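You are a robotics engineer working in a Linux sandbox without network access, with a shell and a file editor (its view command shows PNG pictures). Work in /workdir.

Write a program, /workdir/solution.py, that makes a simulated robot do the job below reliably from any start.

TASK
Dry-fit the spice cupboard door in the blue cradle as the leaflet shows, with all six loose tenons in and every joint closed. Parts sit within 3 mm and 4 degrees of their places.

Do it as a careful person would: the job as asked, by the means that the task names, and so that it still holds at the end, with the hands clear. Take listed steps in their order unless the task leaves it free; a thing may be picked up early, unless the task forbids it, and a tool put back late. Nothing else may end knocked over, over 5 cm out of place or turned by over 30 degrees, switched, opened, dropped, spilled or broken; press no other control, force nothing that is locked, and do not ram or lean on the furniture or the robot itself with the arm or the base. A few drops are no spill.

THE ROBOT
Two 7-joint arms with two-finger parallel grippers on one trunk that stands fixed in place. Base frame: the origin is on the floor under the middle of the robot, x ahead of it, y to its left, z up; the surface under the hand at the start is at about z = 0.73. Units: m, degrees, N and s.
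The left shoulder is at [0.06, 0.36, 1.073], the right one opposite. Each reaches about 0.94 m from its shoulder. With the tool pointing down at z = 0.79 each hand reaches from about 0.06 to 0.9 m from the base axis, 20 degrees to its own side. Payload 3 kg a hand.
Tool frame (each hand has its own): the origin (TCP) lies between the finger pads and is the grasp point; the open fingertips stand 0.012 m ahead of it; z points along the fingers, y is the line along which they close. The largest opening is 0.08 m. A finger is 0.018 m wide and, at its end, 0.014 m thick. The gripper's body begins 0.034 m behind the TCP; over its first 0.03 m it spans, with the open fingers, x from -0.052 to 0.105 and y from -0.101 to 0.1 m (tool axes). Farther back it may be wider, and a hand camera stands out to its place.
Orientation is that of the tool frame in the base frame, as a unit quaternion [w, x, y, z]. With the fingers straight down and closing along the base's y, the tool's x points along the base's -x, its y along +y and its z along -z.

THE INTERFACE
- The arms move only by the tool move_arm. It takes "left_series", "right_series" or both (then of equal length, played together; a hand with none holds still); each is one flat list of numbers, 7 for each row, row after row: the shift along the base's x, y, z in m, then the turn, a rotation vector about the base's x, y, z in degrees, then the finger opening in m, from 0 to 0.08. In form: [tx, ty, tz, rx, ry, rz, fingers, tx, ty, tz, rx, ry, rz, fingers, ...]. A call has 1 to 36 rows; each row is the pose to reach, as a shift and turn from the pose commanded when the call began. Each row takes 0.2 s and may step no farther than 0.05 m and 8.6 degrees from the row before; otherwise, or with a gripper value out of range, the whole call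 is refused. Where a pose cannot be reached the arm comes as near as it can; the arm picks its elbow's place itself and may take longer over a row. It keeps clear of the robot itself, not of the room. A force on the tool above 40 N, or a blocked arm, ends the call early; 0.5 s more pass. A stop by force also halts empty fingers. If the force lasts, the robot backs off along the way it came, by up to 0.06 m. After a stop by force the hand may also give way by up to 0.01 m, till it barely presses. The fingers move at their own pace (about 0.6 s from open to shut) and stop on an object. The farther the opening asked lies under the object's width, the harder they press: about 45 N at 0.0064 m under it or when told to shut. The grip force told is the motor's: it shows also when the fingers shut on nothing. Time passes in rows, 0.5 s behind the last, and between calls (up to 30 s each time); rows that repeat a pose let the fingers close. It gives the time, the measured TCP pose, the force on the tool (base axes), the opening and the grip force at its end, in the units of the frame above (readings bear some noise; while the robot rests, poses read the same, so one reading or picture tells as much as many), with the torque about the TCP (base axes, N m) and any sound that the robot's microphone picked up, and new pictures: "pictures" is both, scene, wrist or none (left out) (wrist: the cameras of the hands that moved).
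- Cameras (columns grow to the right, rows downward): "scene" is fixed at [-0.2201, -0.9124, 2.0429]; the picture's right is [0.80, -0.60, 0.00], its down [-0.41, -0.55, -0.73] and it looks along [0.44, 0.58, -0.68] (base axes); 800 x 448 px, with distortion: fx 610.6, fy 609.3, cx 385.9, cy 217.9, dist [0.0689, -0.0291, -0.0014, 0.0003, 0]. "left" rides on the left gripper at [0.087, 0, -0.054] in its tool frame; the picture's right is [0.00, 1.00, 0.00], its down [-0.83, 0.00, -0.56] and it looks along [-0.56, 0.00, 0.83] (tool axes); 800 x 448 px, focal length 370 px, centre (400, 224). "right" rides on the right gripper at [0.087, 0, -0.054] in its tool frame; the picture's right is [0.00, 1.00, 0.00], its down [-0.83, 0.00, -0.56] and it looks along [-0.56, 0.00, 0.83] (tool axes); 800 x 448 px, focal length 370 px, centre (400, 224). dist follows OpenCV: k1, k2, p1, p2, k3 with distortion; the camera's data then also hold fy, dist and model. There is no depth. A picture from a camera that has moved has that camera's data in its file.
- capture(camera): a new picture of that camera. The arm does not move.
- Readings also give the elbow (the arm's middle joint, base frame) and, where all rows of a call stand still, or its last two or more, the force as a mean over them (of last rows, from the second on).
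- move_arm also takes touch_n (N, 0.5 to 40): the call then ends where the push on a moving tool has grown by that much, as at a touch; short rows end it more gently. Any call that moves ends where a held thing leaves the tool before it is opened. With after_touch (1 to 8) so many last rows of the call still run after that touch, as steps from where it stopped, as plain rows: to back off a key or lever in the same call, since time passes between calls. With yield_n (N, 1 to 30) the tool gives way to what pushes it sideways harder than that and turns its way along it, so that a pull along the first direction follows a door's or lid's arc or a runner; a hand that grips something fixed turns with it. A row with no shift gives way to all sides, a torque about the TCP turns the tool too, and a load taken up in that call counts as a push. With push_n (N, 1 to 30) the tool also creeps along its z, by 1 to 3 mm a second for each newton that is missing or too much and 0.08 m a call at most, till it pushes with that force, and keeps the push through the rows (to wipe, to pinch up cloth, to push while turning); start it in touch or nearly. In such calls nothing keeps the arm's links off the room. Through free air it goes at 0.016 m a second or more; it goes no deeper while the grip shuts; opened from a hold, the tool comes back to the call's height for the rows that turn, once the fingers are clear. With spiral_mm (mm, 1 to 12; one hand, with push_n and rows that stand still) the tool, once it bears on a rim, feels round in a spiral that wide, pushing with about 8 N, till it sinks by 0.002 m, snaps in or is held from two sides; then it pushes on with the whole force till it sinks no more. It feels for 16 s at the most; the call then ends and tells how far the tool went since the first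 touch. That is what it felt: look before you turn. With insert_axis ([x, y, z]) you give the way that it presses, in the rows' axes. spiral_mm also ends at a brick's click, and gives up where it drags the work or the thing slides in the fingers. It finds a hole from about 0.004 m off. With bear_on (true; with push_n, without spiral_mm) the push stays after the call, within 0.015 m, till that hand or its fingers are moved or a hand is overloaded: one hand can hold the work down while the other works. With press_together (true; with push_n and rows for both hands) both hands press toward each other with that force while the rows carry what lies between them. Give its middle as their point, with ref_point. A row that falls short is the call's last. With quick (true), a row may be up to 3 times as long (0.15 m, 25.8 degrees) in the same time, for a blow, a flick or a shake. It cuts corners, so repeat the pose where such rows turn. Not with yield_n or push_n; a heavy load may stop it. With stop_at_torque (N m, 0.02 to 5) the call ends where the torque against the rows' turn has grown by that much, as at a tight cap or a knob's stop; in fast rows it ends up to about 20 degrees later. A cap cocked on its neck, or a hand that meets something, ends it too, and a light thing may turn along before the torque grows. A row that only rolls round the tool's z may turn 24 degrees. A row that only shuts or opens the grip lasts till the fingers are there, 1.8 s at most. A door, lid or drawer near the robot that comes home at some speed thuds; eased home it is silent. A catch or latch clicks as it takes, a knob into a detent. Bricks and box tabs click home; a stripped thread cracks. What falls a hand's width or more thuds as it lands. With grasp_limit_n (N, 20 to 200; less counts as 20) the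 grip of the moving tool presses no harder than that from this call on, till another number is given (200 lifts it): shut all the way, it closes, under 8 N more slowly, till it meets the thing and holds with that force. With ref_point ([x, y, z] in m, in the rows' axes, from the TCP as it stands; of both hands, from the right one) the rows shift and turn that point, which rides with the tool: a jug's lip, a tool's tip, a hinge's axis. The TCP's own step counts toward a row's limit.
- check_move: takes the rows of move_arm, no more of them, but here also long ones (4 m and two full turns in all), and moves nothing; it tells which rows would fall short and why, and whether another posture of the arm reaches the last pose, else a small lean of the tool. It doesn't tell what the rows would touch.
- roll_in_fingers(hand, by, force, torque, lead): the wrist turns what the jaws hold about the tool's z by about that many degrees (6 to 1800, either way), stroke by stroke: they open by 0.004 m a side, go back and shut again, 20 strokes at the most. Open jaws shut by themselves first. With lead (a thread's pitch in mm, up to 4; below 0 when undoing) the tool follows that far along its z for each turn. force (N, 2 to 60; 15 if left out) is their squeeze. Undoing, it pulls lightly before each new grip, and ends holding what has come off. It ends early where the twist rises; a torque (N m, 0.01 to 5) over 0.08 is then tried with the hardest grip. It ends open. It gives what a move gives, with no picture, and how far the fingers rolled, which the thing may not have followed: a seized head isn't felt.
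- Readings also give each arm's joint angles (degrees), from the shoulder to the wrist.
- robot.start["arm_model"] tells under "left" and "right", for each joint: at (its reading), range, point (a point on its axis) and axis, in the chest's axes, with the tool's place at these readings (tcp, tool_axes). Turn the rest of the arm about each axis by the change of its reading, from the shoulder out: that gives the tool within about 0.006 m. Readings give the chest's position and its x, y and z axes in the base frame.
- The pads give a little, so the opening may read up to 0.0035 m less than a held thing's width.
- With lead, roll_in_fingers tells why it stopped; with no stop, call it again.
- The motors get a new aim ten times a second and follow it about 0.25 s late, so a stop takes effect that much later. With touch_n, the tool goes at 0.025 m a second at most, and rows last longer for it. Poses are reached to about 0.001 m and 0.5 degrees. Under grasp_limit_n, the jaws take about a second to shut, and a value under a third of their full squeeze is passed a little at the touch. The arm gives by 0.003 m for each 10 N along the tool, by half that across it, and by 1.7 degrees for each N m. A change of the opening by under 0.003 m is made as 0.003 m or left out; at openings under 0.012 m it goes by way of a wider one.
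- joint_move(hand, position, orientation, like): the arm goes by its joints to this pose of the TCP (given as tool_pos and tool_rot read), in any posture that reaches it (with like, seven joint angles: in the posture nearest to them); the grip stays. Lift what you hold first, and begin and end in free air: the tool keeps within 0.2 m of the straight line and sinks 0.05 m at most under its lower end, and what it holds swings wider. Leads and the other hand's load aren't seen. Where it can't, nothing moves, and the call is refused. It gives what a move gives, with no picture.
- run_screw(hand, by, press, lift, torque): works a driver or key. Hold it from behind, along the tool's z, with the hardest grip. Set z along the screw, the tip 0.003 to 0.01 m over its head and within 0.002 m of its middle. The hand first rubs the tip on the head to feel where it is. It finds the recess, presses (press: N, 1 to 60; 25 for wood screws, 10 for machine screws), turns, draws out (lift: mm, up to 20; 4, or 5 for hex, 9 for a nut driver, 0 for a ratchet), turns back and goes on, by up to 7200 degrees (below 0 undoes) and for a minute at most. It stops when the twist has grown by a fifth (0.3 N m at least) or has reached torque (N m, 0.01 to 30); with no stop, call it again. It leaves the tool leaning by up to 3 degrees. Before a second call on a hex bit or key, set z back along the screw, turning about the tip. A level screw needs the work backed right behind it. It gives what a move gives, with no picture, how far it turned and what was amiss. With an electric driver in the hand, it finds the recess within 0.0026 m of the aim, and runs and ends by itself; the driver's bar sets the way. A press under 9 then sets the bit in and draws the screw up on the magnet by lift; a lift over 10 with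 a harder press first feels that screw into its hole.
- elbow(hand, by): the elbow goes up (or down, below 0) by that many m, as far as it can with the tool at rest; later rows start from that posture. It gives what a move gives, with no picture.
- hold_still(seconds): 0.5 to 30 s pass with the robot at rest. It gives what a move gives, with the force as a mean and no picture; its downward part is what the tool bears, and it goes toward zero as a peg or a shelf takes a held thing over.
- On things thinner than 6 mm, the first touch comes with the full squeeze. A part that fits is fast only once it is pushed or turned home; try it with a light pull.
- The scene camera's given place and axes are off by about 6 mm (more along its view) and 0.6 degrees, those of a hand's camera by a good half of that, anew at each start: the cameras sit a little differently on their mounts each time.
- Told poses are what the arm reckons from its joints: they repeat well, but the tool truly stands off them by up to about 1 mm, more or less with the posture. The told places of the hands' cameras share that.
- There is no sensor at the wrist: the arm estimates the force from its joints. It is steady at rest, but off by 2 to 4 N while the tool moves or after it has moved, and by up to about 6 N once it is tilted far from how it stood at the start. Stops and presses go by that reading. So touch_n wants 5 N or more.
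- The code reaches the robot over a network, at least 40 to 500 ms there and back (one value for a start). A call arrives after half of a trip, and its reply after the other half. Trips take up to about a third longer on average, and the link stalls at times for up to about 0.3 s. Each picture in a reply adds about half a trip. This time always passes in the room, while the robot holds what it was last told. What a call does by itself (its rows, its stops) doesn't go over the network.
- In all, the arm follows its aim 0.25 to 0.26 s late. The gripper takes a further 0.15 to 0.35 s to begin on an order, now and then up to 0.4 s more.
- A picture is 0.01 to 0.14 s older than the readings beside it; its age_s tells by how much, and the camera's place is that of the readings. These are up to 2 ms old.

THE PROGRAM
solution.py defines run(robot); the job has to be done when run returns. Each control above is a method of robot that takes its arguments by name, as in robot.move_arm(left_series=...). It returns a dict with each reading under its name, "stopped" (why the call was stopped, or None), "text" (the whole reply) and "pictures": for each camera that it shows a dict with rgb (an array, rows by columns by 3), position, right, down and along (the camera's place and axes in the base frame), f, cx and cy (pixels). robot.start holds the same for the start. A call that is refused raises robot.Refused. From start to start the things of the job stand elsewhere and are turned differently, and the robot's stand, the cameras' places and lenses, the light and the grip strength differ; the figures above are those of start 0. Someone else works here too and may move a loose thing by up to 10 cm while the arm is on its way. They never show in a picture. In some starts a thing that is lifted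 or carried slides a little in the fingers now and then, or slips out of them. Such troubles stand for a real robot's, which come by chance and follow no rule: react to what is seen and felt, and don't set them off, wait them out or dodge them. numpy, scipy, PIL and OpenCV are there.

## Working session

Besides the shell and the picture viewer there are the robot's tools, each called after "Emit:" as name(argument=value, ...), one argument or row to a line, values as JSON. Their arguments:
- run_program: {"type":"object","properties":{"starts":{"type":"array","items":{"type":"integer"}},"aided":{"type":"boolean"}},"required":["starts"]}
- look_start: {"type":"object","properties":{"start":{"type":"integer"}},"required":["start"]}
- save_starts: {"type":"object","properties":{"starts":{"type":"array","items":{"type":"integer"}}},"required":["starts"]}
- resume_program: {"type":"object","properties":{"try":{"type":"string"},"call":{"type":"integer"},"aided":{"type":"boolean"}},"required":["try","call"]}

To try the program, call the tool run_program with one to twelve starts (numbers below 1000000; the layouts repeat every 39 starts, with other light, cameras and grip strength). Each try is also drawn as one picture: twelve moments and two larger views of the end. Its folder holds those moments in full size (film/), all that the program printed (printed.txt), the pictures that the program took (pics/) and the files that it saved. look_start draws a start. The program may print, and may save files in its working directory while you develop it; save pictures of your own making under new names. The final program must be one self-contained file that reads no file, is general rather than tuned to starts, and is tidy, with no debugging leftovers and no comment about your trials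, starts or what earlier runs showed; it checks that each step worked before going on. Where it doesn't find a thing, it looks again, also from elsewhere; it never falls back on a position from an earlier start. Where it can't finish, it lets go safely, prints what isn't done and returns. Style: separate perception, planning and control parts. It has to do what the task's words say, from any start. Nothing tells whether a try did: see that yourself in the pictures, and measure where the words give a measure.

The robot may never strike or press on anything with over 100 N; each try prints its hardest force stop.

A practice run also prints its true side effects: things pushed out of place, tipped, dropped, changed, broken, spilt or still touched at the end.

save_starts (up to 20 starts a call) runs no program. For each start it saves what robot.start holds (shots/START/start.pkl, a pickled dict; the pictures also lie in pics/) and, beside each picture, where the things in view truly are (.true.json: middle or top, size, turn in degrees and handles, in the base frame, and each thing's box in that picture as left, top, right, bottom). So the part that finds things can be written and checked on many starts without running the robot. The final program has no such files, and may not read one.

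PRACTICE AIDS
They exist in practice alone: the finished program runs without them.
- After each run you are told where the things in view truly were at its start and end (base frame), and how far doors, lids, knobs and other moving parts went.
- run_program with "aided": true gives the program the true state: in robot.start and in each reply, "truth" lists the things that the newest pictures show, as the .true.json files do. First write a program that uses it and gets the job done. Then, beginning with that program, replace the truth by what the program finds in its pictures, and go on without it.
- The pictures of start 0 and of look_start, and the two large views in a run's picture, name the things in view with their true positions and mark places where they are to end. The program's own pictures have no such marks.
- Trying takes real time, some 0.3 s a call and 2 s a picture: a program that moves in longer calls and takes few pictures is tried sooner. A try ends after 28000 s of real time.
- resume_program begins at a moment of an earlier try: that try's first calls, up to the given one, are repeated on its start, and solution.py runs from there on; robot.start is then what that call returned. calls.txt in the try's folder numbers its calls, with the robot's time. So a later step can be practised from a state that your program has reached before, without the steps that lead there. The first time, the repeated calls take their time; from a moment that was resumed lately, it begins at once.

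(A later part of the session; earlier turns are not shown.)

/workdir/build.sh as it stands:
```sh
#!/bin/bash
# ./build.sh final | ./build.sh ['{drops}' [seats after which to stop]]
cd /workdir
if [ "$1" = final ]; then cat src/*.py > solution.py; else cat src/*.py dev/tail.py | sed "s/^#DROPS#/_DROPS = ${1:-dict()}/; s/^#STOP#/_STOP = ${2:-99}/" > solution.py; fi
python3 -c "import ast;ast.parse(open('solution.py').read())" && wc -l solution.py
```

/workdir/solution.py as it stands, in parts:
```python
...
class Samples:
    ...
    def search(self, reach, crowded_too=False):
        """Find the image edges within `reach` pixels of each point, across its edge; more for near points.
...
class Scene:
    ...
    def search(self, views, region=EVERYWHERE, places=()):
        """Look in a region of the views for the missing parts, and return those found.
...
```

View /workdir/v/286a.png

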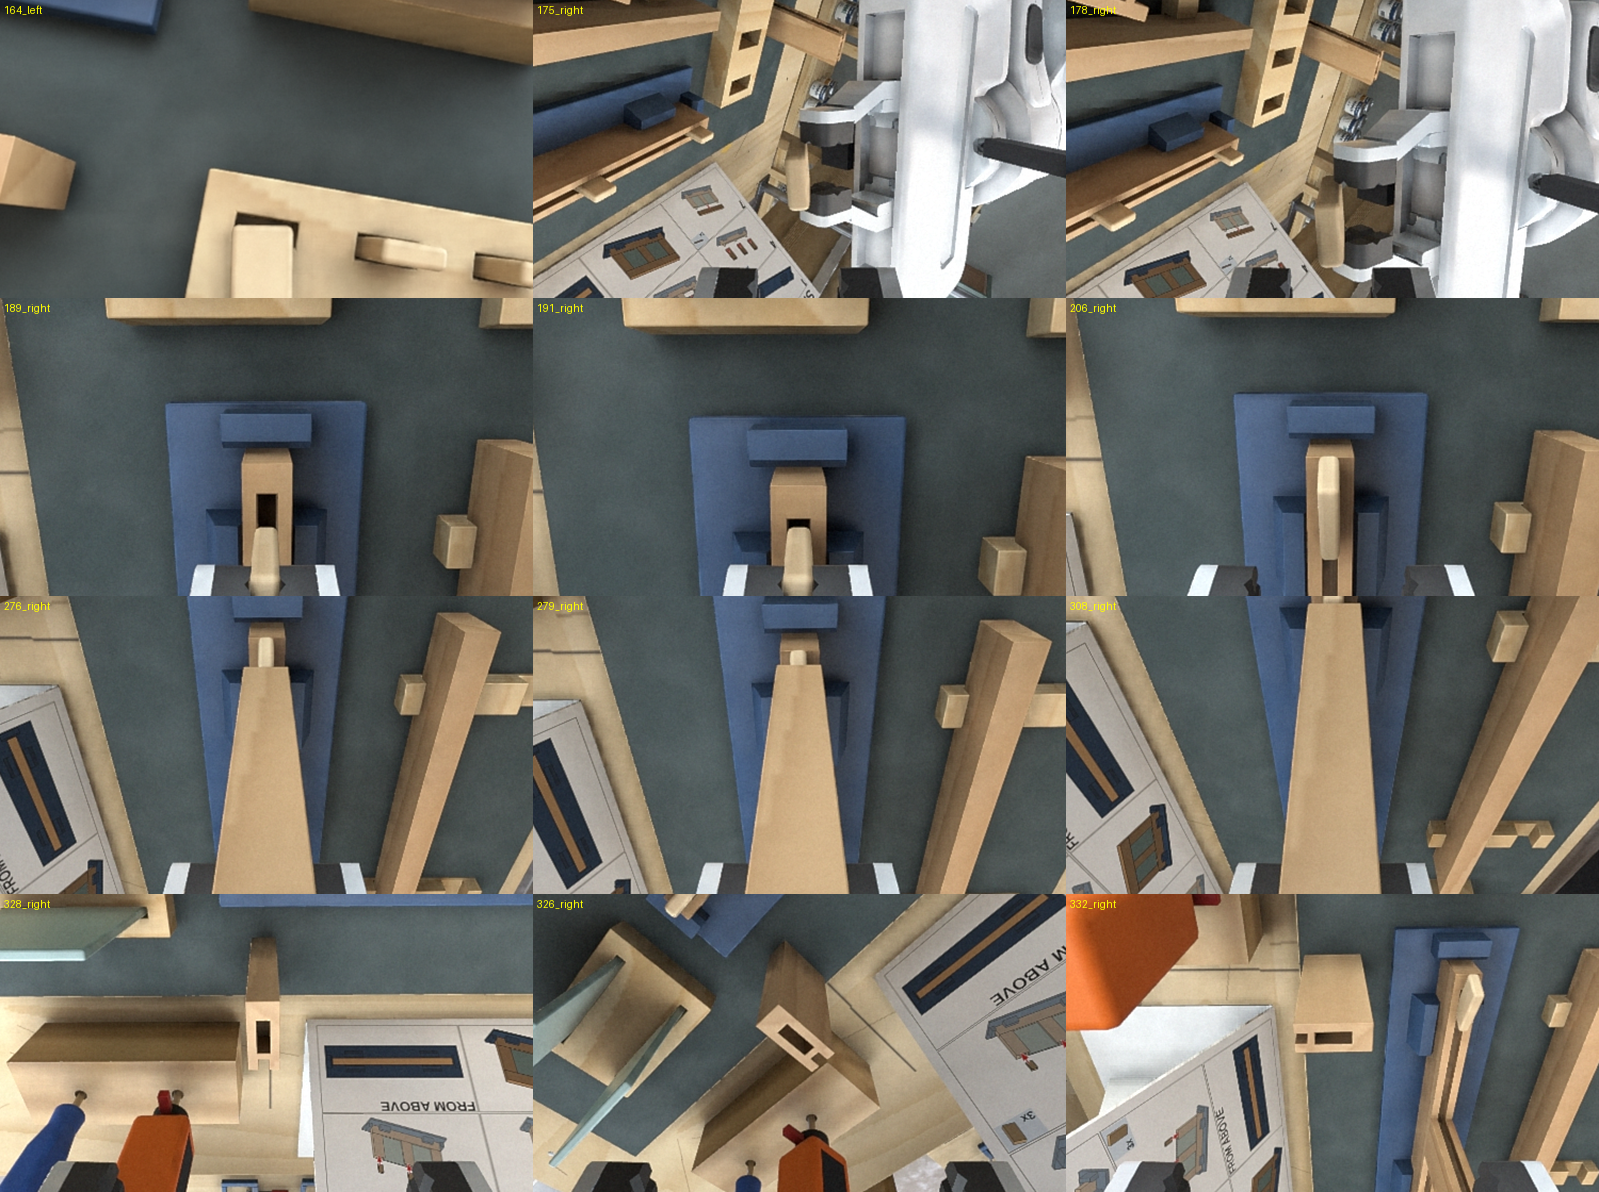

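```bash
cd /workdir; cat src/d_scene.py; cat dev/load.py
```

```text
STANDING = spread((2, 2, 0.2), (0.1, 0.05, 2))
LYING = spread(1.5, 2)
RACKED = {"tenon": spread((0.4, 0.4, 0.1), (0.7, 0.5, 1)), "panel": spread((1, 1.5, 0.1), (1.5, 0.2, 0.5))}
SEATED = {"bottom stile": spread((1, 0.5, 0.1), (0.3, 0.02, 0.2)), "top stile": spread((1, 0.7, 0.5), (0.5, 0.2, 0.3)),
          "tenon": spread((0.4, 0.3, 0.3), (1, 1.5, 1)), "panel": spread((1.5, 0.6, 0.2), (0.3, 0.1, 0.4)),
          **dict.fromkeys(RAILS, spread((0.6, 0.5, 0.2), (0.3, 0.2, 1.2)))}
EVERYWHERE = np.array([(-0.38, -0.56, -0.008), (0.2, 0.56, 0.24)])


def agreement(view, body, others):
    """How much better than by chance a body's edges match a picture as it stands."""
    samples = Samples(view, [body], others)
    if not samples.search(3):
        return 0.0
    misses, trust = samples.match(1.0)
    return (trust * np.exp(-0.5 * (misses / (1.2 * samples.zoom)) ** 2) - 0.5).sum()


def best_guess(view, part, guesses, others=()):
    """That pose of a part from which it can be fitted best to a view.

    The guesses are pairs of a pose and a cost for its unlikeliness, the expected one first.
    """
    trials = {Body(part.kind, pose, part.play, part.holder): cost for pose, cost in guesses}

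    def merit(trial):
        return agreement(view, trial, others) - trials[trial]

    finalists = dict.fromkeys([next(iter(trials)), *sorted(trials, key=merit)[-5:]])
    for trial in finalists:
        fit_part(trial, [view], others)
    return max(finalists, key=merit).as_put


def slides(part):
    """Guesses for a held part, which may have slid down or swung in the fingers since they took it."""
    down = unit(-part.holder.tool.R[2] * (1, 0, 1))
    return [(Pose(down * slide, turn(Y, swing)) @ part.as_put, 1.5 * (slide > 0) + 0.7 * abs(swing))
            for slide in np.arange(0, GRIP_DEPTHS[part.kind], MM) for swing in (0, -2, 2, -4, 4, -7, 7, -11, 11)]


def lengthwise(part):
    """Guesses for a stile, whose place along its length shows only at its ends."""
    return [(part.pose @ Pose(X * shift * MM), 8 * (shift != 0)) for shift in sorted(range(-45, 46), key=abs)]


def jolts(part):
    """Guesses for a part that may have shifted, or tipped about its foot, by more than its play."""
    foot = Pose(-Z * SIZES[part.kind] / 2 * (part.play is not LYING))
    draws = np.r_[np.zeros((1, 6)), np.random.default_rng(0).normal(size=(200, 6))]
    return [(part.pose @ foot.nudged(1.7 * draw * part.play) @ foot.inv, np.linalg.norm(draw)) for draw in draws]


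def witness(part, views, others):
    """The weight of the evidence for a part just as it stands, its fine details included."""
    sets = [Samples(view, [part], others) for view in views]
    return sum(samples.evidence()[part].weight for samples in sets if samples.search(3, crowded_too=True))


def best_turn(kind, pose, views, others):
    """Which way round a part fits best at a pose: the weight of the evidence for that, and the turned pose."""
    poses = [pose @ half_turn for half_turn in HALF_TURNS[:1 if SYMMETRIES[kind] is HALF_TURNS else 4]]
    return max(((witness(Body(kind, turned), views, others), turned) for turned in poses), key=lambda option: option[0])


def at_rest(kind, pose):
    """The body of a part that was seen at a pose: top end up, and plumb if it stands on a floor."""
    pose = max((pose @ half_turn for half_turn in SYMMETRIES[kind]), key=lambda turned: turned.R[2, 2])
    x, y, foot = pose.t / MM - Z * SIZES[kind] / 2 / MM
    floor = min((-BOARD_THICKNESS, 0, RACK_FLOOR), key=lambda floor: abs(foot - floor))
    if pose.lean > 3 or abs(foot - floor) > 2:
        return Body(kind, pose, LYING)
    if kind == "panel":
        return Body(kind, pose, RACKED[kind])
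    return Body(kind, standing(kind, x, y, floor, pose.yaw), STANDING)


def core(kind, pose):
    """The middle of a part, or of its upper half if it stands; no other part reaches in there."""
    return Boxes((pose, bounds(kind) * 0.3 + Z * SIZES[kind] * 0.3 * pose.R[2, 2]))


def has_room(part, others):
    return core(part.kind, part.pose).clearance(Boxes(*[(other.place, bounds(other.kind)) for other in others])) > 0


class Scene:
    """The kit and its parts as last seen, and the kinds of the parts whose place isn't known.

    While lost parts are searched for, their `ghosts` stay where they were last.
    """

    def __init__(self):
        self.kit = Body("kit", Pose())
        self.parts = [Body(kind, pose, RACKED.get(kind, STANDING)) for kind, pose in RACK_PLACES]
        self.missing = ["end rail", "end rail", "twin rail"]
        self.leaflet = Body("leaflet", upright(BOARD_X[1] * MM + 0.012, 0.13, -BOARD_THICKNESS * MM) @ LEAFLET_LEAN)
        self.ghosts, self.first_maps = [], []
        self.last_seen = np.array([-0.15, 0.3, 0])

    def calibrate(self, views):
        """Settle one arm's calibration on its survey views; returns the evidence for the kit."""
        both = [self.kit, Body("fingertips", Pose(), holder=views[0])]
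        for bodies, blur in (([self.kit], 6), (both, 6), (both, 2.5)):
            views[0].calibration.doubt()
            evidence = Evidence()
            for view in views:
                view.arm_error, view.doubt = Pose(), ARM_ERROR
                evidence += fit_view(view, bodies, (), self.parts, calibrate=True, blur=blur)[self.kit]
        for view in views:
            view.arm_error, view.doubt = Pose(), ARM_ERROR
            self.locate(view)
        return evidence

    def locate(self, view):
        """Work out from the kit alone where a view was taken; from more guesses while that fits badly."""
        expected, doubt, hiding, fits = view.arm_error, view.doubt, self.parts + self.other_hand(view), []
        for shift in [np.zeros(3)] * 2 + [axis * side * MM for axis in np.eye(3) for side in (3, -3)]:
            view.arm_error, view.doubt = expected.shifted(shift), ARM_ERROR * 2 if fits else doubt
            evidence = fit_view(view, [self.kit], (), hiding, blur=5 if fits else 2.5)[self.kit]
            unlikeliness = 15 * bool(fits) + np.sum((view.arm_error.t / ARM_ERROR[:3]) ** 2)
            fits.append((evidence.weight - unlikeliness, evidence.share, view.arm_error, view.doubt))
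            if evidence.share > 0.72 or evidence.points < 60:
                break
        _, share, view.arm_error, fitted_doubt = max(fits, key=lambda fit: fit[0])
        if share > 0.65:
            view.calibration.errors.append((view.told, view.arm_error, fitted_doubt))
        view.doubt = doubt

    def observe(self, view):
        """Fit the whole scene to a view; returns the evidence for each body.

        A panel in the camera's own hand shows only its narrow edge, which tells too little.
        """
        edge_on = [part for part in self.parts if part.kind == "panel" and view.carries(part)]
        loose, hand = [part for part in self.parts if part not in edge_on], self.other_hand(view)
        for part in filter(view.carries, loose):
            part.pose, part.doubt = self.caught_slide(part, view), part.play
        self.locate(view)
        for part in loose:
            if part.holder and not view.carries(part):
                part.pose, part.doubt = best_guess(view, part, slides(part), hand), part.play
                if "stile" in part.kind:
                    fit_part(part, [view], hand)
                    part.pose = best_guess(view, part, lengthwise(part), hand)
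        return fit_view(view, [self.kit, *loose], loose, edge_on + hand)

    def other_hand(self, view):
        """The hand that a view doesn't belong to, in a list, if it holds a part."""
        return [hand_of(part.holder) for part in self.parts if part.holder and not view.carries(part)]

    def around(self, part):
        return [self.kit] + [other for other in self.parts if other is not part]

    def weigh(self, part, views, blur=2.5):
        """Fit one part alone to some views; returns the evidence for it."""
        return fit_part(part, views, self.around(part), blur)

    def align(self, stile, views):
        """Fit a stile to some views although it may be well off along its length; returns the evidence for it."""
        others = self.around(stile)
        self.weigh(stile, views)
        stile.pose, _ = max(lengthwise(stile), key=lambda guess: sum(
            agreement(view, Body(stile.kind, guess[0]), others) for view in views) - guess[1])
        return self.weigh(stile, views)

    def catch(self, part, view):
        """Find a part in one view although it may be well off; returns the evidence for it."""
        others = self.around(part) + self.other_hand(view)
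        part.pose = best_guess(view, part, jolts(part), others)
        return fit_part(part, [view], others)

    def caught_slide(self, part, view):
        """The pose of a part in the hand whose view this is."""
        part.pose = best_guess(view, part, slides(part))
        fit_part(part, [view])
        return part.pose

    def has_gone(self, part, views):
        return fit_part(Body(part.kind, part.pose, LYING), views, self.around(part), 4).denies

    def is_mistaken(self, part, view):
        """Whether a view shows a part's grooves to be otherwise than thought."""
        others = self.around(part)
        best = max(best_turn(kind, part.place, [view], others)[0] for kind in family_of(part.kind))
        return witness(part, [view], others) < best - 3

    def lose(self, part):
        self.parts.remove(part)
        self.missing.append(part.kind)
        self.ghosts.append(Body(part.kind, part.place, LYING))
        self.last_seen = part.place.t * (1, 1, not part.holder)
        part.holder = None

    def edge_maps(self, views):
        return [EdgeMap(view, [self.kit, *self.parts], [self.leaflet, Body("label", Pose())]) for view in views]

    def search(self, views, region=EVERYWHERE, places=()):
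        """Look in a region of the views for the missing parts, and return those found.

        `places` adds pairs of a kind and a likely pose.
        """
        known = len(self.parts)
        places = [*places, *RACK_PLACES, *((ghost.kind, ghost.pose) for ghost in self.ghosts)]
        for family in FAMILIES:
            wanted, shape = [kind for kind in self.missing if kind in family], family[-1]
            if wanted:
                guesses = standing_places(shape, views, region, len(wanted) + 2)
                guesses += likely_poses(shape, self.edge_maps(views), self.first_maps, region)[:len(wanted) + 3]
                guesses += [pose for kind, pose in places if kind in family]
                self.identify(wanted, self.traces(family, guesses, views)[:len(wanted)], views)
        self.first_maps = self.first_maps or self.edge_maps(views)
        return self.parts[known:]

    def traces(self, family, guesses, views):
        """The distinct poses near these guesses at which a part of some family shows, clearest first."""
        found, taken = [], list(self.parts)
        for rough in (Body(family[0], pose, LYING) for pose in guesses):
            if has_room(rough, taken) and self.weigh(rough, views, 4).share > 0.35:
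                readings = {kind: best_turn(kind, rough.pose, views, self.around(None)) for kind in family}
                kind = max(family, key=lambda kind: readings[kind][0])
                part = Body(kind, readings[kind][1], LYING)
                found.append((self.weigh(part, views), part))
        for evidence, part in sorted(found, key=lambda trace: -trace[0].weight):
            if evidence.proves and has_room(part, taken) and self.is_plausible(part, views):
                taken.append(part)
        return [part.pose for part in taken[len(self.parts):]]

    def is_plausible(self, part, views):
        """Whether a part that seems to show rests on something and matches three views, in two directions at least.

        Edges that would be there without it don't count.
        """
        others, counts = self.around(part), np.zeros((len(views), 2, 3))
        for view, count in zip(views, counts):
            samples = Samples(view, [part], others)
            if samples.search(3):
                new = ~Samples(view, others).explains(samples.pixels, samples.normals)
                count[:] = np.array([new, new & samples.agreeing()]) @ np.abs(samples.along)
        points, agreeing = counts.sum(0)
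        supports = Boxes(*[(body.place, body.shape.boxes) for body in (Body("table", Pose()), self.leaflet, *others)])
        return ((counts[:, 1].sum(1) >= 8).sum() >= 3 and (agreeing >= 6).sum() >= 2
                and np.all(agreeing > 0.55 * points - 2)
                and bulk(part.kind, part.pose).clearance(supports) < 4 * MM
                and part.pose(corners(part.kind))[:, 2].min() > -(BOARD_THICKNESS + 4) * MM)

    def identify(self, kinds, poses, views):
        """Share out these kinds among the things found at these poses, as suits the views best."""
        readings = [{kind: best_turn(kind, pose, views, self.around(None)) for kind in set(kinds)} for pose in poses]
        best = max(itertools.permutations(kinds, len(poses)),
                   key=lambda order: sum(reading[kind][0] for kind, reading in zip(order, readings)))
        for kind, reading in zip(best, readings):
            part = at_rest(kind, reading[kind][1])
            self.align(part, views) if "stile" in kind else self.weigh(part, views, 1.5)
            self.missing.remove(kind)
            self.parts.append(part)
import types,sys,pickle,json,time,glob
sys.path.insert(0,'/workdir/dev')
for _f in sorted(glob.glob('/workdir/src/*.py')): exec(compile(open(_f).read(),_f,'exec'))
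np.set_printoptions(precision=2,suppress=True,linewidth=170)
KIND={'grooved stile':'stile','end rail':'end rail','twin groove rail':'twin rail','loose tenon':'tenon','painted door panel':'panel'}
def start_of(s): return pickle.load(open(f'/workdir/shots/{s}/start.pkl','rb'))
def truth_of(s):
    seen={}
    for c in ('scene','left','right'):
        for t in json.load(open(f'/workdir/shots/{s}/pics/000_{c}.true.json'))['things']: seen[(t['name'],tuple(t.get('centre',t.get('top',[]))))]=t
    T=list(seen.values()); top=[t for t in T if t['name']=='grooved stile' and t['tilt']>170][0]
    return np.array([top['centre'][0]+0.12,top['centre'][1],0.739]),T
def told_of(r,h):
    q=r[h+'_tool_rot']; return Pose(r[h+'_tool_pos'],Rotation.from_quat([*q[1:],q[0]]).as_matrix())
def draw(view,bodies,scale=1):
    s=Samples(view,bodies); s.search(3); m,t=s.match(0.8)
    im=cv2.resize(np.clip(view.image[...,::-1],0,255).astype('u1'),None,fx=scale,fy=scale,interpolation=cv2.INTER_CUBIC)
    for p,mm,tt in zip(s.pixels,m,t):
        cv2.circle(im,tuple(int(round(((v+0.5)*scale-0.5)*16)) for v in p),12 if scale==1 else 18,(0,255,0) if tt>0.5 and abs(mm)<1 else (0,0,255),-1,cv2.LINE_AA,4)
    return im
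from mont import mont
class Run:
    def __init__(s,name):
        s.dir=glob.glob(f'/workdir/runs/{name}*')[0]; s.log=pickle.load(open(s.dir+'/log.pkl','rb')); s.looks={l['call']:l for l in s.log['looks']}
        st=s.log['start']; s.cal={h:Calibration(told_of(st,h).inv@camera_pose(st['pictures'][h])) for h in HANDS}
        s.origin=s.log.get('origin')
        F=sorted([f for f in glob.glob(s.dir+'/pics/*.png') if '/000_' not in f],key=lambda f:int(f.split('/')[-1].split('_')[0])); s.files=dict(zip(s.picture_calls(),F))
        for l in s.log['looks']: s.cal[l['hand']].mount=Pose(*l['mount']); s.cal[l['hand']].kit=Pose(*l['kit'])
    def reply(s,n): return s.log['calls'][n-1][2]
    def picture_calls(s): return [i+1 for i,c in enumerate(s.log['calls']) if c[2]['pictures']]
    def view(s,n):
        r=s.reply(n); (h,p),=r['pictures'].items(); p=dict(p,rgb=cv2.imread(s.files[n])[...,::-1])
        v=View(p,h,told_of(r,h),r[h+'_finger_gap'],s.cal[h]); v.call=n; return v
    def state(s,n,when='before'):
        l=s.looks[n]; v=s.view(n); sc=Scene(); sc.parts=[]; focus=[]
        s.cal[v.hand].mount=Pose(*l['mount']); s.cal[v.hand].kit=Pose(*l['kit'])
        for k,p,play,holder,f,*more in l[when]:
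            b=Body(k,Pose(*p),play); sc.parts.append(b)
            if holder: b.holder=types.SimpleNamespace(hand=holder,tool=v.tool) if isinstance(holder,str) else types.SimpleNamespace(hand=holder[0],tool=Pose(*holder[1]))
            if holder and not isinstance(holder,str): b.as_put=Pose(*holder[2])
            if more: b.doubt=more[0]
            if f: focus.append(b)
        if when=='after': v.arm_error=Pose(*l['arm_error'])
        return v,sc,focus
def crop(v,sc,body,scale=3,size=(260,220)):
    im=draw(v,[sc.kit]+sc.parts,scale)
    c=v.pixels(v.to_camera(body).t[None])[0]; x0=int(np.clip(c[0]-size[0]/2,0,800-size[0])); y0=int(np.clip(c[1]-size[1]/2,0,448-size[1]))
    return im[y0*scale:(y0+size[1])*scale,x0*scale:(x0+size[0])*scale].copy()
def replay_search(run,i):
    s=run.log['searches'][i]; sc=Scene(); sc.parts=[Body(k,Pose(*p),play) for k,p,play in s['parts']]; sc.missing=list(s['missing']); sc.leaflet.pose=Pose(*s['leaflet'])
    def views(s):
        out=[run.view(n) for n in s['calls']]
        for v,e in zip(out,s['errors']): v.arm_error=Pose(*e)
        return out
    if i:
        s0=run.log['searches'][1 if run.log['searches'][1]['calls']==run.log['searches'][0]['calls'] and i>1 else 0]; sc0=Scene(); sc0.leaflet.pose=sc.leaflet.pose
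        sc0.parts=[Body(k,Pose(*p),play) for k,p,play in run.log['plans'][0]['parts'] and [x[:3] for x in run.log['plans'][0]['parts']]]; sc.first_maps=sc0.edge_maps(views(s0))
    return sc,views(s),(s['args'] or [EVERYWHERE])[0]
def replay_plan(run,i):
    p=run.log['plans'][i]; sc=Scene(); sc.missing=[]; sc.leaflet.pose=Pose(*p['leaflet']); sc.parts=[]; loose=[]
    for k,pose,play,l in p['parts']:
        play=next((x for x in (STANDING,LYING) if np.array_equal(x,play)),play); sc.parts.append(Body(k,Pose(*pose),play))
        if l: loose.append(sc.parts[-1])
    cal={h:Calibration(Pose()) for h in HANDS}
    for h in HANDS: cal[h].kit=Pose(*p['kits'][h])
    steps=leaflet_steps(); allseats=[s for st in steps for s in st]
    for s in allseats: s.part=next((b for b in sc.parts if b not in loose and s.takes(b)),None)
    return sc,Planner(sc,{h:Reach(run.log['start'],h) for h in HANDS},cal),[s for s in allseats if s.name in p['seats']],loose
```

```bash
cd /workdir; sed -n 1,135p src/c_fit.py; grep -n -E "^(def|class) |^    def " src/c_fit.py src/d_find.py | tail -n +16 | cut -c1-130; cat runs/031_start286/pics/206_right.json | tr -d ' \n' | cut -c1-400
```

```text
# =============================================================================
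# Perception
# =============================================================================

class Body:
    """A shape at a pose: in the kit frame, or in the tool frame of the arm that is its `holder`.

    `play` tells how far, in its own axes, a touch may shift it, and `doubt` how far it may be off now.
    """

    def __init__(self, kind, pose, play=None, holder=None):
        self.kind, self.shape = kind, SHAPES[kind]
        self.put(pose, play, holder)

    def put(self, pose, play, holder=None):
        self.pose, self.play, self.doubt, self.holder = pose, play, play, holder
        self.as_put = pose

    def unsettle(self, share=1.0):
        self.doubt = np.maximum(self.doubt, share * self.play)

    @property
    def place(self):
        """The pose in the kit frame, also while it is held."""
        return self.holder.tool @ self.pose if self.holder else self.pose

    @property
    def is_creased(self):
        """A raised panel's narrow sides catch the light, so their inner borders may show better than its outline."""
        return self.kind == "panel" and self.holder is not None


def hand_of(arm):
    """An arm's hand as a body, which hides things from the other hand's camera."""
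    hand = Body("fingertips", Pose(), holder=arm)
    hand.shape = hand_shape(arm.gap, arm.gap)
    return hand


class Calibration:
    """What is known of one arm: its camera's true mount, where it sees the kit, and its `errors` at some poses."""

    def __init__(self, told_mount):
        self.told_mount = told_mount
        self.start_from(Pose((0, 0, TABLE_HEIGHT + BOARD_THICKNESS * MM)))

    def start_from(self, kit):
        self.mount, self.kit = self.told_mount, kit
        self.errors = []
        self.doubt()

    def doubt(self):
        self.covariance = np.diag(np.r_[spread((3, 3, 4), 0.4), spread((8, 8, 3), (0.2, 0.2, 1.5))] ** 2)

    def error_near(self, told):
        """The arm's likely error at a pose, and the doubt of that, from the nearest pose at which it is known."""
        kept, error, doubt = 0, Pose(), ARM_ERROR
        for other, *known in self.errors:
            nearness = np.exp(-np.sum((other.step_to(told) / spread(250, 50)) ** 2))
            if nearness > 0.97 * kept:
                kept, (error, doubt) = nearness, known
        return (Pose().nudged(kept * Pose().step_to(error)),
                np.sqrt((kept * doubt) ** 2 + (1 - kept ** 2) * ARM_ERROR ** 2 + (0.15 * ARM_ERROR) ** 2))


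def spread(shift_mm, turn_deg):
    """Standard deviations of the six freedoms of a pose."""
    return np.r_[np.ones(3) * shift_mm * MM, np.ones(3) * turn_deg * DEG]


ARM_ERROR = spread(0.7, 0.12)
PITCH = 4
"""Pixels from one point to the next along a body's edges."""


class View:
    """A hand camera's picture, with the estimate of where the tool truly was."""

    def __init__(self, picture, hand, told, gap, calibration):
        self.hand, self.told, self.calibration = hand, told, calibration
        self.fingers = finger_shape(gap)
        self.image = cv2.GaussianBlur(np.asarray(picture["rgb"], np.float32), (0, 0), 0.7)
        self.height, self.width = self.image.shape[:2]
        self.focal = picture["f"]
        self.centre = np.array([picture["cx"], picture["cy"]]) - 0.5
        self.arm_error, self.doubt = calibration.error_near(told)

    @property
    def tool(self):
        return self.calibration.kit.inv @ self.told @ self.arm_error

    @property
    def camera(self):
        return self.tool @ self.calibration.mount

    @property
    def frame(self):
        """Maps kit poses to the arm's own readings, as they hold near this view."""
        return self.told @ self.tool.inv

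    def carries(self, body):
        return body.holder is not None and body.holder.hand == self.hand

    def to_camera(self, body):
        return self.calibration.mount.inv @ body.pose if self.carries(body) else self.camera.inv @ body.place

    def pixels(self, points):
        return points[..., :2] / np.maximum(points[..., 2:], 1e-3) * self.focal + self.centre

    def colours(self, pixels):
        """Colours at an array of pixel positions of shape (rows, columns, 2)."""
        return cv2.remap(self.image, pixels.astype(np.float32), None, cv2.INTER_LINEAR)

    def open_area(self):
        """A mask of the picture that is 1 but for its border and the fingers."""
        mask = np.pad(np.ones((self.height - 8, self.width - 8), np.float32), 4)
        for box in self.fingers.boxes:
            corners = self.calibration.mount.inv(list(itertools.product(*box.T)))
            cv2.fillConvexPoly(mask, cv2.convexHull(self.pixels(corners).astype(np.int32)), 0)
        return mask


def camera_pose(picture):
    axes = np.array([picture["right"], picture["down"], picture["along"]]).T
    return Pose(picture["position"], Rotation.from_matrix(axes).as_matrix())


def free_share(points, pose, boxes, slack=0.25 * MM):
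    """What share of the way from the camera to each point (camera frame) is free of boxes that stand at `pose`."""
    origin = pose.inv.t
    rays = points @ pose.R
    rays = np.where(np.abs(rays) < 1e-9, 1e-9, rays)[:, None]
    a, b = (boxes[:, 0] + slack - origin) / rays, (boxes[:, 1] - slack - origin) / rays
    enter, leave = np.minimum(a, b).max(-1), np.maximum(a, b).min(-1)
src/c_fit.py:90:    def tool(self):
src/c_fit.py:94:    def camera(self):
src/c_fit.py:98:    def frame(self):
src/c_fit.py:102:    def carries(self, body):
src/c_fit.py:105:    def to_camera(self, body):
src/c_fit.py:108:    def pixels(self, points):
src/c_fit.py:111:    def colours(self, pixels):
src/c_fit.py:115:    def open_area(self):
src/c_fit.py:124:def camera_pose(picture):
src/c_fit.py:129:def free_share(points, pose, boxes, slack=0.25 * MM):
src/c_fit.py:139:def edge_points(view, body):
src/c_fit.py:175:def image_normals(points, directions):
src/c_fit.py:180:class Samples:
src/c_fit.py:183:    def __init__(self, view, bodies, others=()):
src/c_fit.py:196:    def keep(self, chosen):
src/c_fit.py:206:    def points(self):
src/c_fit.py:212:    def room(self):
src/c_fit.py:224:    def search(self, reach, crowded_too=False):
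src/c_fit.py:254:    def match(self, blur):
src/c_fit.py:262:    def jacobian(self, points, frame):
src/c_fit.py:268:    def weights(self):
src/c_fit.py:273:    def explains(self, pixels, normals):
src/c_fit.py:280:    def agreeing(self):
src/c_fit.py:285:    def evidence(self):
src/c_fit.py:292:class Evidence:
src/c_fit.py:295:    def __init__(self, points=0, agreeing=0):
src/c_fit.py:298:    def __add__(self, other):
src/c_fit.py:302:    def share(self):
src/c_fit.py:306:    def weight(self):
src/c_fit.py:310:    def confirms(self):
src/c_fit.py:314:    def proves(self):
src/c_fit.py:318:    def denies(self):
src/c_fit.py:322:def narrowing(blur):
src/c_fit.py:327:def fit_view(view, bodies, loose=(), others=(), calibrate=False, blur=2.5):
src/c_fit.py:370:def fit_part(part, views, others=(), blur=2.5):
src/d_find.py:3:class Window:
src/d_find.py:6:    def __init__(self, xs, ys, cell):
src/d_find.py:10:    def edge_field(self, views, height):
src/d_find.py:25:def level_outline(shape, pose, cell):
src/d_find.py:38:def scan(views, shape, rest, window, yaws, count):
src/d_find.py:66:def find_kit(views):
src/d_find.py:73:def find_leaflet(views):
src/d_find.py:82:def sharp_edges(image, mask):
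src/d_find.py:93:class EdgeMap:
src/d_find.py:101:    def __init__(self, view, known, busy):
src/d_find.py:115:    def depth_image(self, bodies):
src/d_find.py:122:    def distance_image(self, chosen):
src/d_find.py:128:    def rays(self, pixels):
src/d_find.py:133:    def cells(self, points):
src/d_find.py:140:    def support(self, points):
src/d_find.py:145:    def planes(self, points):
src/d_find.py:152:    def score(self, frame, places, axes, blur):
src/d_find.py:166:class Wireframe:
src/d_find.py:169:    def __init__(self, kind):
src/d_find.py:181:def edges_in_space(maps, earlier, region):
src/d_find.py:206:def likely_poses(kind, maps, earlier, region):
src/d_find.py:216:    def score(places, axes, blur):
src/d_find.py:253:def standing_places(kind, views, region, count):
{"position":[0.5351,-0.1496,0.9461],"right":[-1.0,-0.0059,0.0026],"down":[-0.0049,0.9551,0.2964],"along":[-0.0042,0.2965,-0.9551],"f":369.9,"cx":400.0,"cy":224.0,"age_s":0.036}
```

```bash
cd /workdir; python3 - <<'EOF'
L=[l.split() for l in open('runs/031_start286/calls.txt')]
import glob
P=sorted(int(f.split('/')[-1][:3]) for f in glob.glob('runs/031_start286/pics/*.png'))
print(len(L), P[-1], sum(l[3]=='joint_move' for l in L))
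t=[0]+[float(l[1]) for l in L]
print(' '.join("%s:%.1f%s"%(l[0],t[i+1]-t[i],'J' if l[3]=='joint_move' else '') for i,l in enumerate(L) if 150<i<205))
print([l[0] for l in L[:205] if l[3]=='joint_move'])
EOF
cat dev/mkresume.py; sed -n 285,384p src/c_fit.py
```

```text
880 937 16
152:2.2 153:5.4 154:1.4 155:6.1J 156:5.4 157:1.4 158:0.8 159:2.2 160:0.8 161:1.9 162:1.2 163:0.8 164:1.0 165:1.4 166:1.2 167:1.6 168:1.0 169:0.8 170:0.8 171:1.0 172:1.2 173:1.3 174:0.8 175:4.5 176:1.2J 177:3.2 178:0.8 179:2.2 180:0.8 181:1.0 182:1.2 183:1.6 184:5.4 185:1.4 186:0.8 187:3.0 188:0.7 189:2.8 190:1.4 191:0.8 192:0.8 193:1.2 194:1.6 195:1.3 196:1.6 197:0.8 198:0.8 199:0.8 200:1.2 201:1.2 202:0.8 203:4.2 204:1.0J 205:3.6
['2', '18', '30', '55', '81', '109', '155', '176', '204']
# mkresume.py RUN CALL : appends to solution.py the state that the run had when it planned at that call
import sys,pickle,glob,base64,zlib
d=glob.glob('/workdir/runs/'+sys.argv[1]+'*')[0]; log=pickle.load(open(d+'/log.pkl','rb')); call=int(sys.argv[2])
plan=[p for p in log['plans'] if p['call']==call][-1]
state={'plan':plan,'mounts':{l['hand']:l['mount'] for l in log['looks']},'start':{k:v for k,v in log['start'].items() if k not in('truth','text')},'origin':log.get('origin')}
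for h in ('left','right'):
    if h not in state['mounts']: print('no mount',h)
open('/workdir/solution.py','a').write('''
import base64,zlib
_S=pickle.loads(zlib.decompress(base64.b64decode(%r)))
_LOG["origin"]=_S["origin"]
@_wrap(_Robot,"__init__")
def _(old,self,robot):
    old(self,robot); self.start={**_S["start"],**{k:v for k,v in robot.start.items() if k!="pictures"}}; _LOG["start"]=_S["start"]
@_wrap(Job,"survey")
def _(old,job):
    p=_S["plan"]; sc=job.scene; sc.missing=[]; sc.parts=[]; sc.leaflet.pose=Pose(*p["leaflet"])
    for k,pose,play,l in p["parts"]:
        b=Body(k,Pose(*pose),next((x for x in (STANDING,LYING) if np.array_equal(x,play)),play)); sc.parts.append(b)
        if not l: next(s for s in job.seats if s.takes(b)).part=b
    for h,a in job.arms.items():
        c=a.calibration; c.kit=a.frame=Pose(*p["kits"][h]); c.mount=Pose(*_S["mounts"][h]); a.opening=float(np.clip(a.gap,0,0.08))
'''%base64.b64encode(zlib.compress(pickle.dumps(state))))
    def evidence(self):
        """The Evidence for each body as it stands now."""
        agree = self.agreeing()
        return {body: Evidence((self.owner == i).sum(), agree[self.owner == i].sum())
                for i, body in enumerate(self.bodies)}


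class Evidence:
    """How many edge points of a body should show, and how many of them do."""

    def __init__(self, points=0, agreeing=0):
        self.points, self.agreeing = int(points), int(agreeing)

    def __add__(self, other):
        return Evidence(self.points + other.points, self.agreeing + other.agreeing)

    @property
    def share(self):
        return self.agreeing / max(self.points, 1)

    @property
    def weight(self):
        return self.agreeing - 0.5 * self.points

    @property
    def confirms(self):
        return self.points >= 12 and self.share >= 0.55

    @property
    def proves(self):
        return self.points >= 40 and self.share >= 0.66

    @property
    def denies(self):
        return self.points >= 30 and self.share < 0.35


def narrowing(blur):
    """Two rounds of ever smaller distances, in pixels, within which edges are matched."""
    return np.geomspace(blur, 1.2, 7), np.geomspace(1.2, 0.6, 5)


def fit_view(view, bodies, loose=(), others=(), calibrate=False, blur=2.5):
    """Adjust the view and those of the bodies that are `loose` till their edges match the picture.

    `others` only hide edges. With `calibrate`, the camera's mount and the kit's place are
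    adjusted as well. Returns the Evidence for each body.
    """
    cal = view.calibration
    unknown = [(view, "arm_error")] + [(body, "pose") for body in loose]
    information = np.diag(np.concatenate([view.doubt, *(body.doubt for body in loose)]) ** -2)
    if calibrate:
        unknown += [(cal, "mount"), (cal, "kit")]
        information = np.pad(information, (0, 12))
        information[-12:, -12:] = np.linalg.inv(cal.covariance)
    priors = [getattr(*slot) for slot in unknown]

    for schedule in narrowing(blur):
        samples = Samples(view, bodies, others)
        if not samples.search(2.5 * schedule[0]):
            return {body: Evidence() for body in bodies}
        standing = np.array([not view.carries(body) for body in bodies])[samples.owner, None]
        for width in schedule:
            points = samples.points()
            columns = [-samples.jacobian(points, cal.mount.inv) * standing]
            columns += [samples.jacobian(points, view.to_camera(body)) * (samples.owner == bodies.index(body))[:, None]
                        for body in loose]
            if calibrate:
                columns += [-samples.jacobian(points, Pose()), samples.jacobian(points, view.camera.inv) * standing]
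            J = np.hstack(columns)
            misses, trust = samples.match(width)
            weighted = J.T * trust * samples.weights()
            drift = np.concatenate([prior.step_to(getattr(*slot)) for prior, slot in zip(priors, unknown)])
            covariance = np.linalg.inv(weighted @ J + information)
            step = covariance @ (weighted @ misses - information @ drift)
            for slot, part in zip(unknown, step.reshape(-1, 6)):
                setattr(*slot, getattr(*slot).nudged(part))
    if calibrate:
        cal.covariance = covariance[-12:, -12:]
    view.doubt, *doubts = np.sqrt(np.diag(covariance)).reshape(-1, 6)
    for body, doubt in zip(loose, doubts):
        body.doubt = np.maximum(doubt, 0.25 * body.play)
    return samples.evidence()


def fit_part(part, views, others=(), blur=2.5):
    """Adjust one part, within its play, to several views at once; returns the Evidence for it."""
    prior, information = part.pose, np.diag(part.play ** -2)
    for schedule in narrowing(blur):
        sets = [Samples(view, [part], others) for view in views]
        sets = [samples for samples in sets if samples.search(2.5 * schedule[0])]
        for width in schedule:
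            stiffness, pull = information, -information @ prior.step_to(part.pose)
            for samples in sets:
                J = samples.jacobian(samples.points(), samples.view.to_camera(part))
                misses, trust = samples.match(width)
                weighted = J.T * trust * samples.weights()
                stiffness, pull = stiffness + weighted @ J, pull + weighted @ misses
            part.pose = part.pose.nudged(np.linalg.solve(stiffness, pull))
    return sum((samples.evidence()[part] for samples in sets), Evidence())
```

```bash
cd /workdir; cp -r src dev/src_v6; cat > dev/probe.py <<'EOF'
import numpy as np
def run(robot):
    s = robot.start; o = np.array([0.535, 0.06, 0.739])
    print("tcp", ((np.array(s["right_tool_pos"]) - o) * 1000).round(1), s["right_tool_rot"], "F", s["right_contact_force"], "gap", s["right_finger_gap"])
    for cam in ("right", "left", "scene"):
        for t in robot.capture(camera=cam).get("truth", []):
            c = (np.array(t.get("centre", [9, 9, 9])) - o) * 1000
            if t["name"] == "loose tenon" and abs(c[0]) < 30 and c[1] < -100: print(cam, c.round(1), t["yaw"], t["tilt"])
EOF
cp dev/probe.py solution.py
```

```text
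(no output)
```

Emit:
resume_program(
  try="031_start286",
  call=162,
  aided=true,
)

```text
start 286: the program ran to its end; ended at 361 s after 3 calls; force stops 0; side effects: door tenon is still touched; picture: runs/032_start286/film.png
truly, at the start (base frame, m): grooved stile middle [0.27, -0.116, 0.752], turned 89.0 degrees; grooved stile middle [0.415, 0.06, 0.765], turned -90.0 degrees; end rail middle [0.312, 0.369, 0.801], turned -95.0 degrees; twin groove rail middle [0.445, 0.424, 0.801], turned -161.0 degrees; end rail middle [0.344, 0.005, 0.801], turned 74.0 degrees; painted door panel middle [0.522, -0.23, 0.812], turned -90.0 degrees; painted door panel middle [0.582, -0.23, 0.812], turned -90.0 degrees; loose tenon middle [0.355, -0.185, 0.763], turned -90.0 degrees; loose tenon middle [0.355, -0.232, 0.763], turned -90.0 degrees; loose tenon middle [0.355, -0.279, 0.763], turned -90.0 degrees; loose tenon middle [0.41, -0.185, 0.763], turned -90.0 degrees; loose tenon middle [0.41, -0.232, 0.763], turned -90.0 degrees; loose tenon middle [0.41, -0.279, 0.763], turned -90.0 degrees; electric cross screwdriver middle [0.729, -0.167, 0.889], turned -90.0 degrees; cross screwdriver middle [0.73, -0.251, 0.831], turned -90.0 degrees; way bar (green end pushed in: it drives in; red: o middle [0.724, -0.167, 0.838], slid to 0.005 (shut -0.005, open 0.005)
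truly, at the end (base frame, m): grooved stile middle [0.536, 0.061, 0.773], turned 90.0 degrees; grooved stile middle [0.415, 0.06, 0.765], turned -90.0 degrees; end rail middle [0.312, 0.369, 0.801], turned -95.0 degrees; twin groove rail middle [0.445, 0.424, 0.801], turned -161.0 degrees; end rail middle [0.344, 0.005, 0.801], turned 74.0 degrees; painted door panel middle [0.522, -0.23, 0.812], turned -90.0 degrees; painted door panel middle [0.582, -0.23, 0.812], turned -90.0 degrees; loose tenon middle [0.536, 0.202, 0.795], turned -90.0 degrees; loose tenon middle [0.536, -0.081, 0.812], turned -89.0 degrees; loose tenon middle [0.355, -0.279, 0.763], turned -90.0 degrees; loose tenon middle [0.41, -0.232, 0.763], turned -90.0 degrees; loose tenon middle [0.41, -0.279, 0.763], turned -90.0 degrees; door cradle middle [0.535, 0.06, 0.757], turned -90.0 degrees; door kit board middle [0.475, 0.06, 0.75], turned -90.0 degrees; way bar (green end pushed in: it drives in; red: o middle [0.724, -0.167, 0.838], slid to 0.005 (shut -0.005, open 0.005); electric cross screwdriver shaft middle [0.73, -0.167, 0.785], turned to 0.0 degrees (shut 0.0, open 360.0)
truly, parts that move: way bar (green end pushed in: it drives in; red: o slides from -5 (shut) to 5 (open) mm: 5 at the start, 5 to 5 on the way, 5 at the end; electric cross screwdriver shaft turns from 0 (shut) to 360 (open) degrees: 0 at the start, 0 to 0 on the way, 0 at the end
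tcp [   1.  -143.7   89.2] [0.103, 0.7, -0.699, 0.106] F [-7.5, -10.4, 28.5] gap 0.0076
right [   1. -141.   73.] -90.0 168
left [   1. -141.   73.] -89.0 168
scene [   1. -141.   73.] -89.0 168
```

```bash
cd /workdir; ./build.sh final; cmp solution.py dev/solution_030.py && echo restored; export OMP_NUM_THREADS=1 OPENBLAS_NUM_THREADS=1; cat > dev/tenonstats.py <<'EOF'
import glob,re,numpy as np
rows=[]
for f in sorted(glob.glob('/workdir/runs/02[4-8]_*/log.txt')):
    for block in re.split(r'\n(?=\s*\d+ === )',open(f).read()):
        head=block.split('\n')[0]
        if not re.search(r'=== tenon',head): continue
        m=re.findall(r'push 2\.0 -> ([-\d.]+) off \[\s*([-\d.]+)\s+([-\d.]+)\s*\] F\[([-\d.]+), ([-\d.]+), ([-\d.]+)\]',block)
        p=re.findall(r'proud ([-\d.]+)',block)
        if not m or not p: continue
        after=block.split('PRESSED')[-1]
        e=re.search(r'\n\s+tenon (\d+)/([\d.]+) at',after)
        rows.append((f.split('/')[-2],head[:3],'hand over' in block,*map(float,m[-1]),float(p[-1]),len(p),*(map(float,e.groups()) if e else (np.nan,np.nan)),'MISHAP' in block))
A=np.array([r[3:] for r in rows],float); H=np.array([r[2] for r in rows])
np.set_printoptions(precision=2,suppress=True,linewidth=160)
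q=[0,1,5,50,95,99,100]
print(len(rows),'handed',H.sum())
for n,c in zip('height offx offy Fx Fy Fz proud presses points share'.split(),A.T): print(n.ljust(8),np.nanpercentile(c,q),'  handed',np.nanpercentile(c[H],[0,50,100]))
for r in rows:
    if r[3]>12.5 or r[12]<0.55: print(r)
EOF
python3 dev/tenonstats.py | head -50
```

```text
2589 solution.py
restored
150 handed 7
height   [ 4.8   5.    5.5   7.35 11.95 12.61 12.9 ]   handed [5.6 5.8 6.4]
offx     [0.   0.05 0.3  0.7  1.6  1.95 2.8 ]   handed [0.3 0.5 0.9]
offy     [-5.7  -1.36 -0.7  -0.1   0.5   0.6   0.9 ]   handed [-0.3  0.1  0.6]
Fx       [-5.2  -4.9  -3.46 -1.1   1.16  2.    3.2 ]   handed [-3.9 -1.3  0.9]
Fy       [-8.2  -3.86 -2.2   0.15  2.45  3.15  3.3 ]   handed [-0.5  0.5  3.1]
Fz       [ 3.6   4.05  5.7  10.95 18.41 21.3  22.4 ]   handed [ 4.   8.4 10.3]
proud    [-1.3  -1.2  -0.95 -0.45  0.4   0.6  14.6 ]   handed [-0.8 -0.7 -0.5]
presses  [1. 1. 1. 1. 1. 1. 1.]   handed [1. 1. 1.]
points   [ 6.    6.    8.4  14.   22.   25.04 26.  ]   handed [ 9. 13. 19.]
share    [0.46 0.53 0.63 0.92 1.   1.   1.  ]   handed [0.79 1.   1.  ]
('027_start263', ' 99', False, 12.9, 0.1, -5.7, -2.0, -8.2, 18.1, 14.6, 1, nan, nan, True)
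('028_start236', ' 54', False, 6.4, 0.9, -0.7, -1.8, -0.9, 7.3, -0.8, 1, 6.0, 0.5, False)
('028_start242', ' 55', False, 5.8, 0.6, -0.3, -2.6, 2.6, 7.0, -0.6, 1, 13.0, 0.46, False)
('028_start245', '381', False, 12.9, 1.1, 0.3, -2.2, 0.5, 15.6, 0.2, 1, 22.0, 0.86, False)
```

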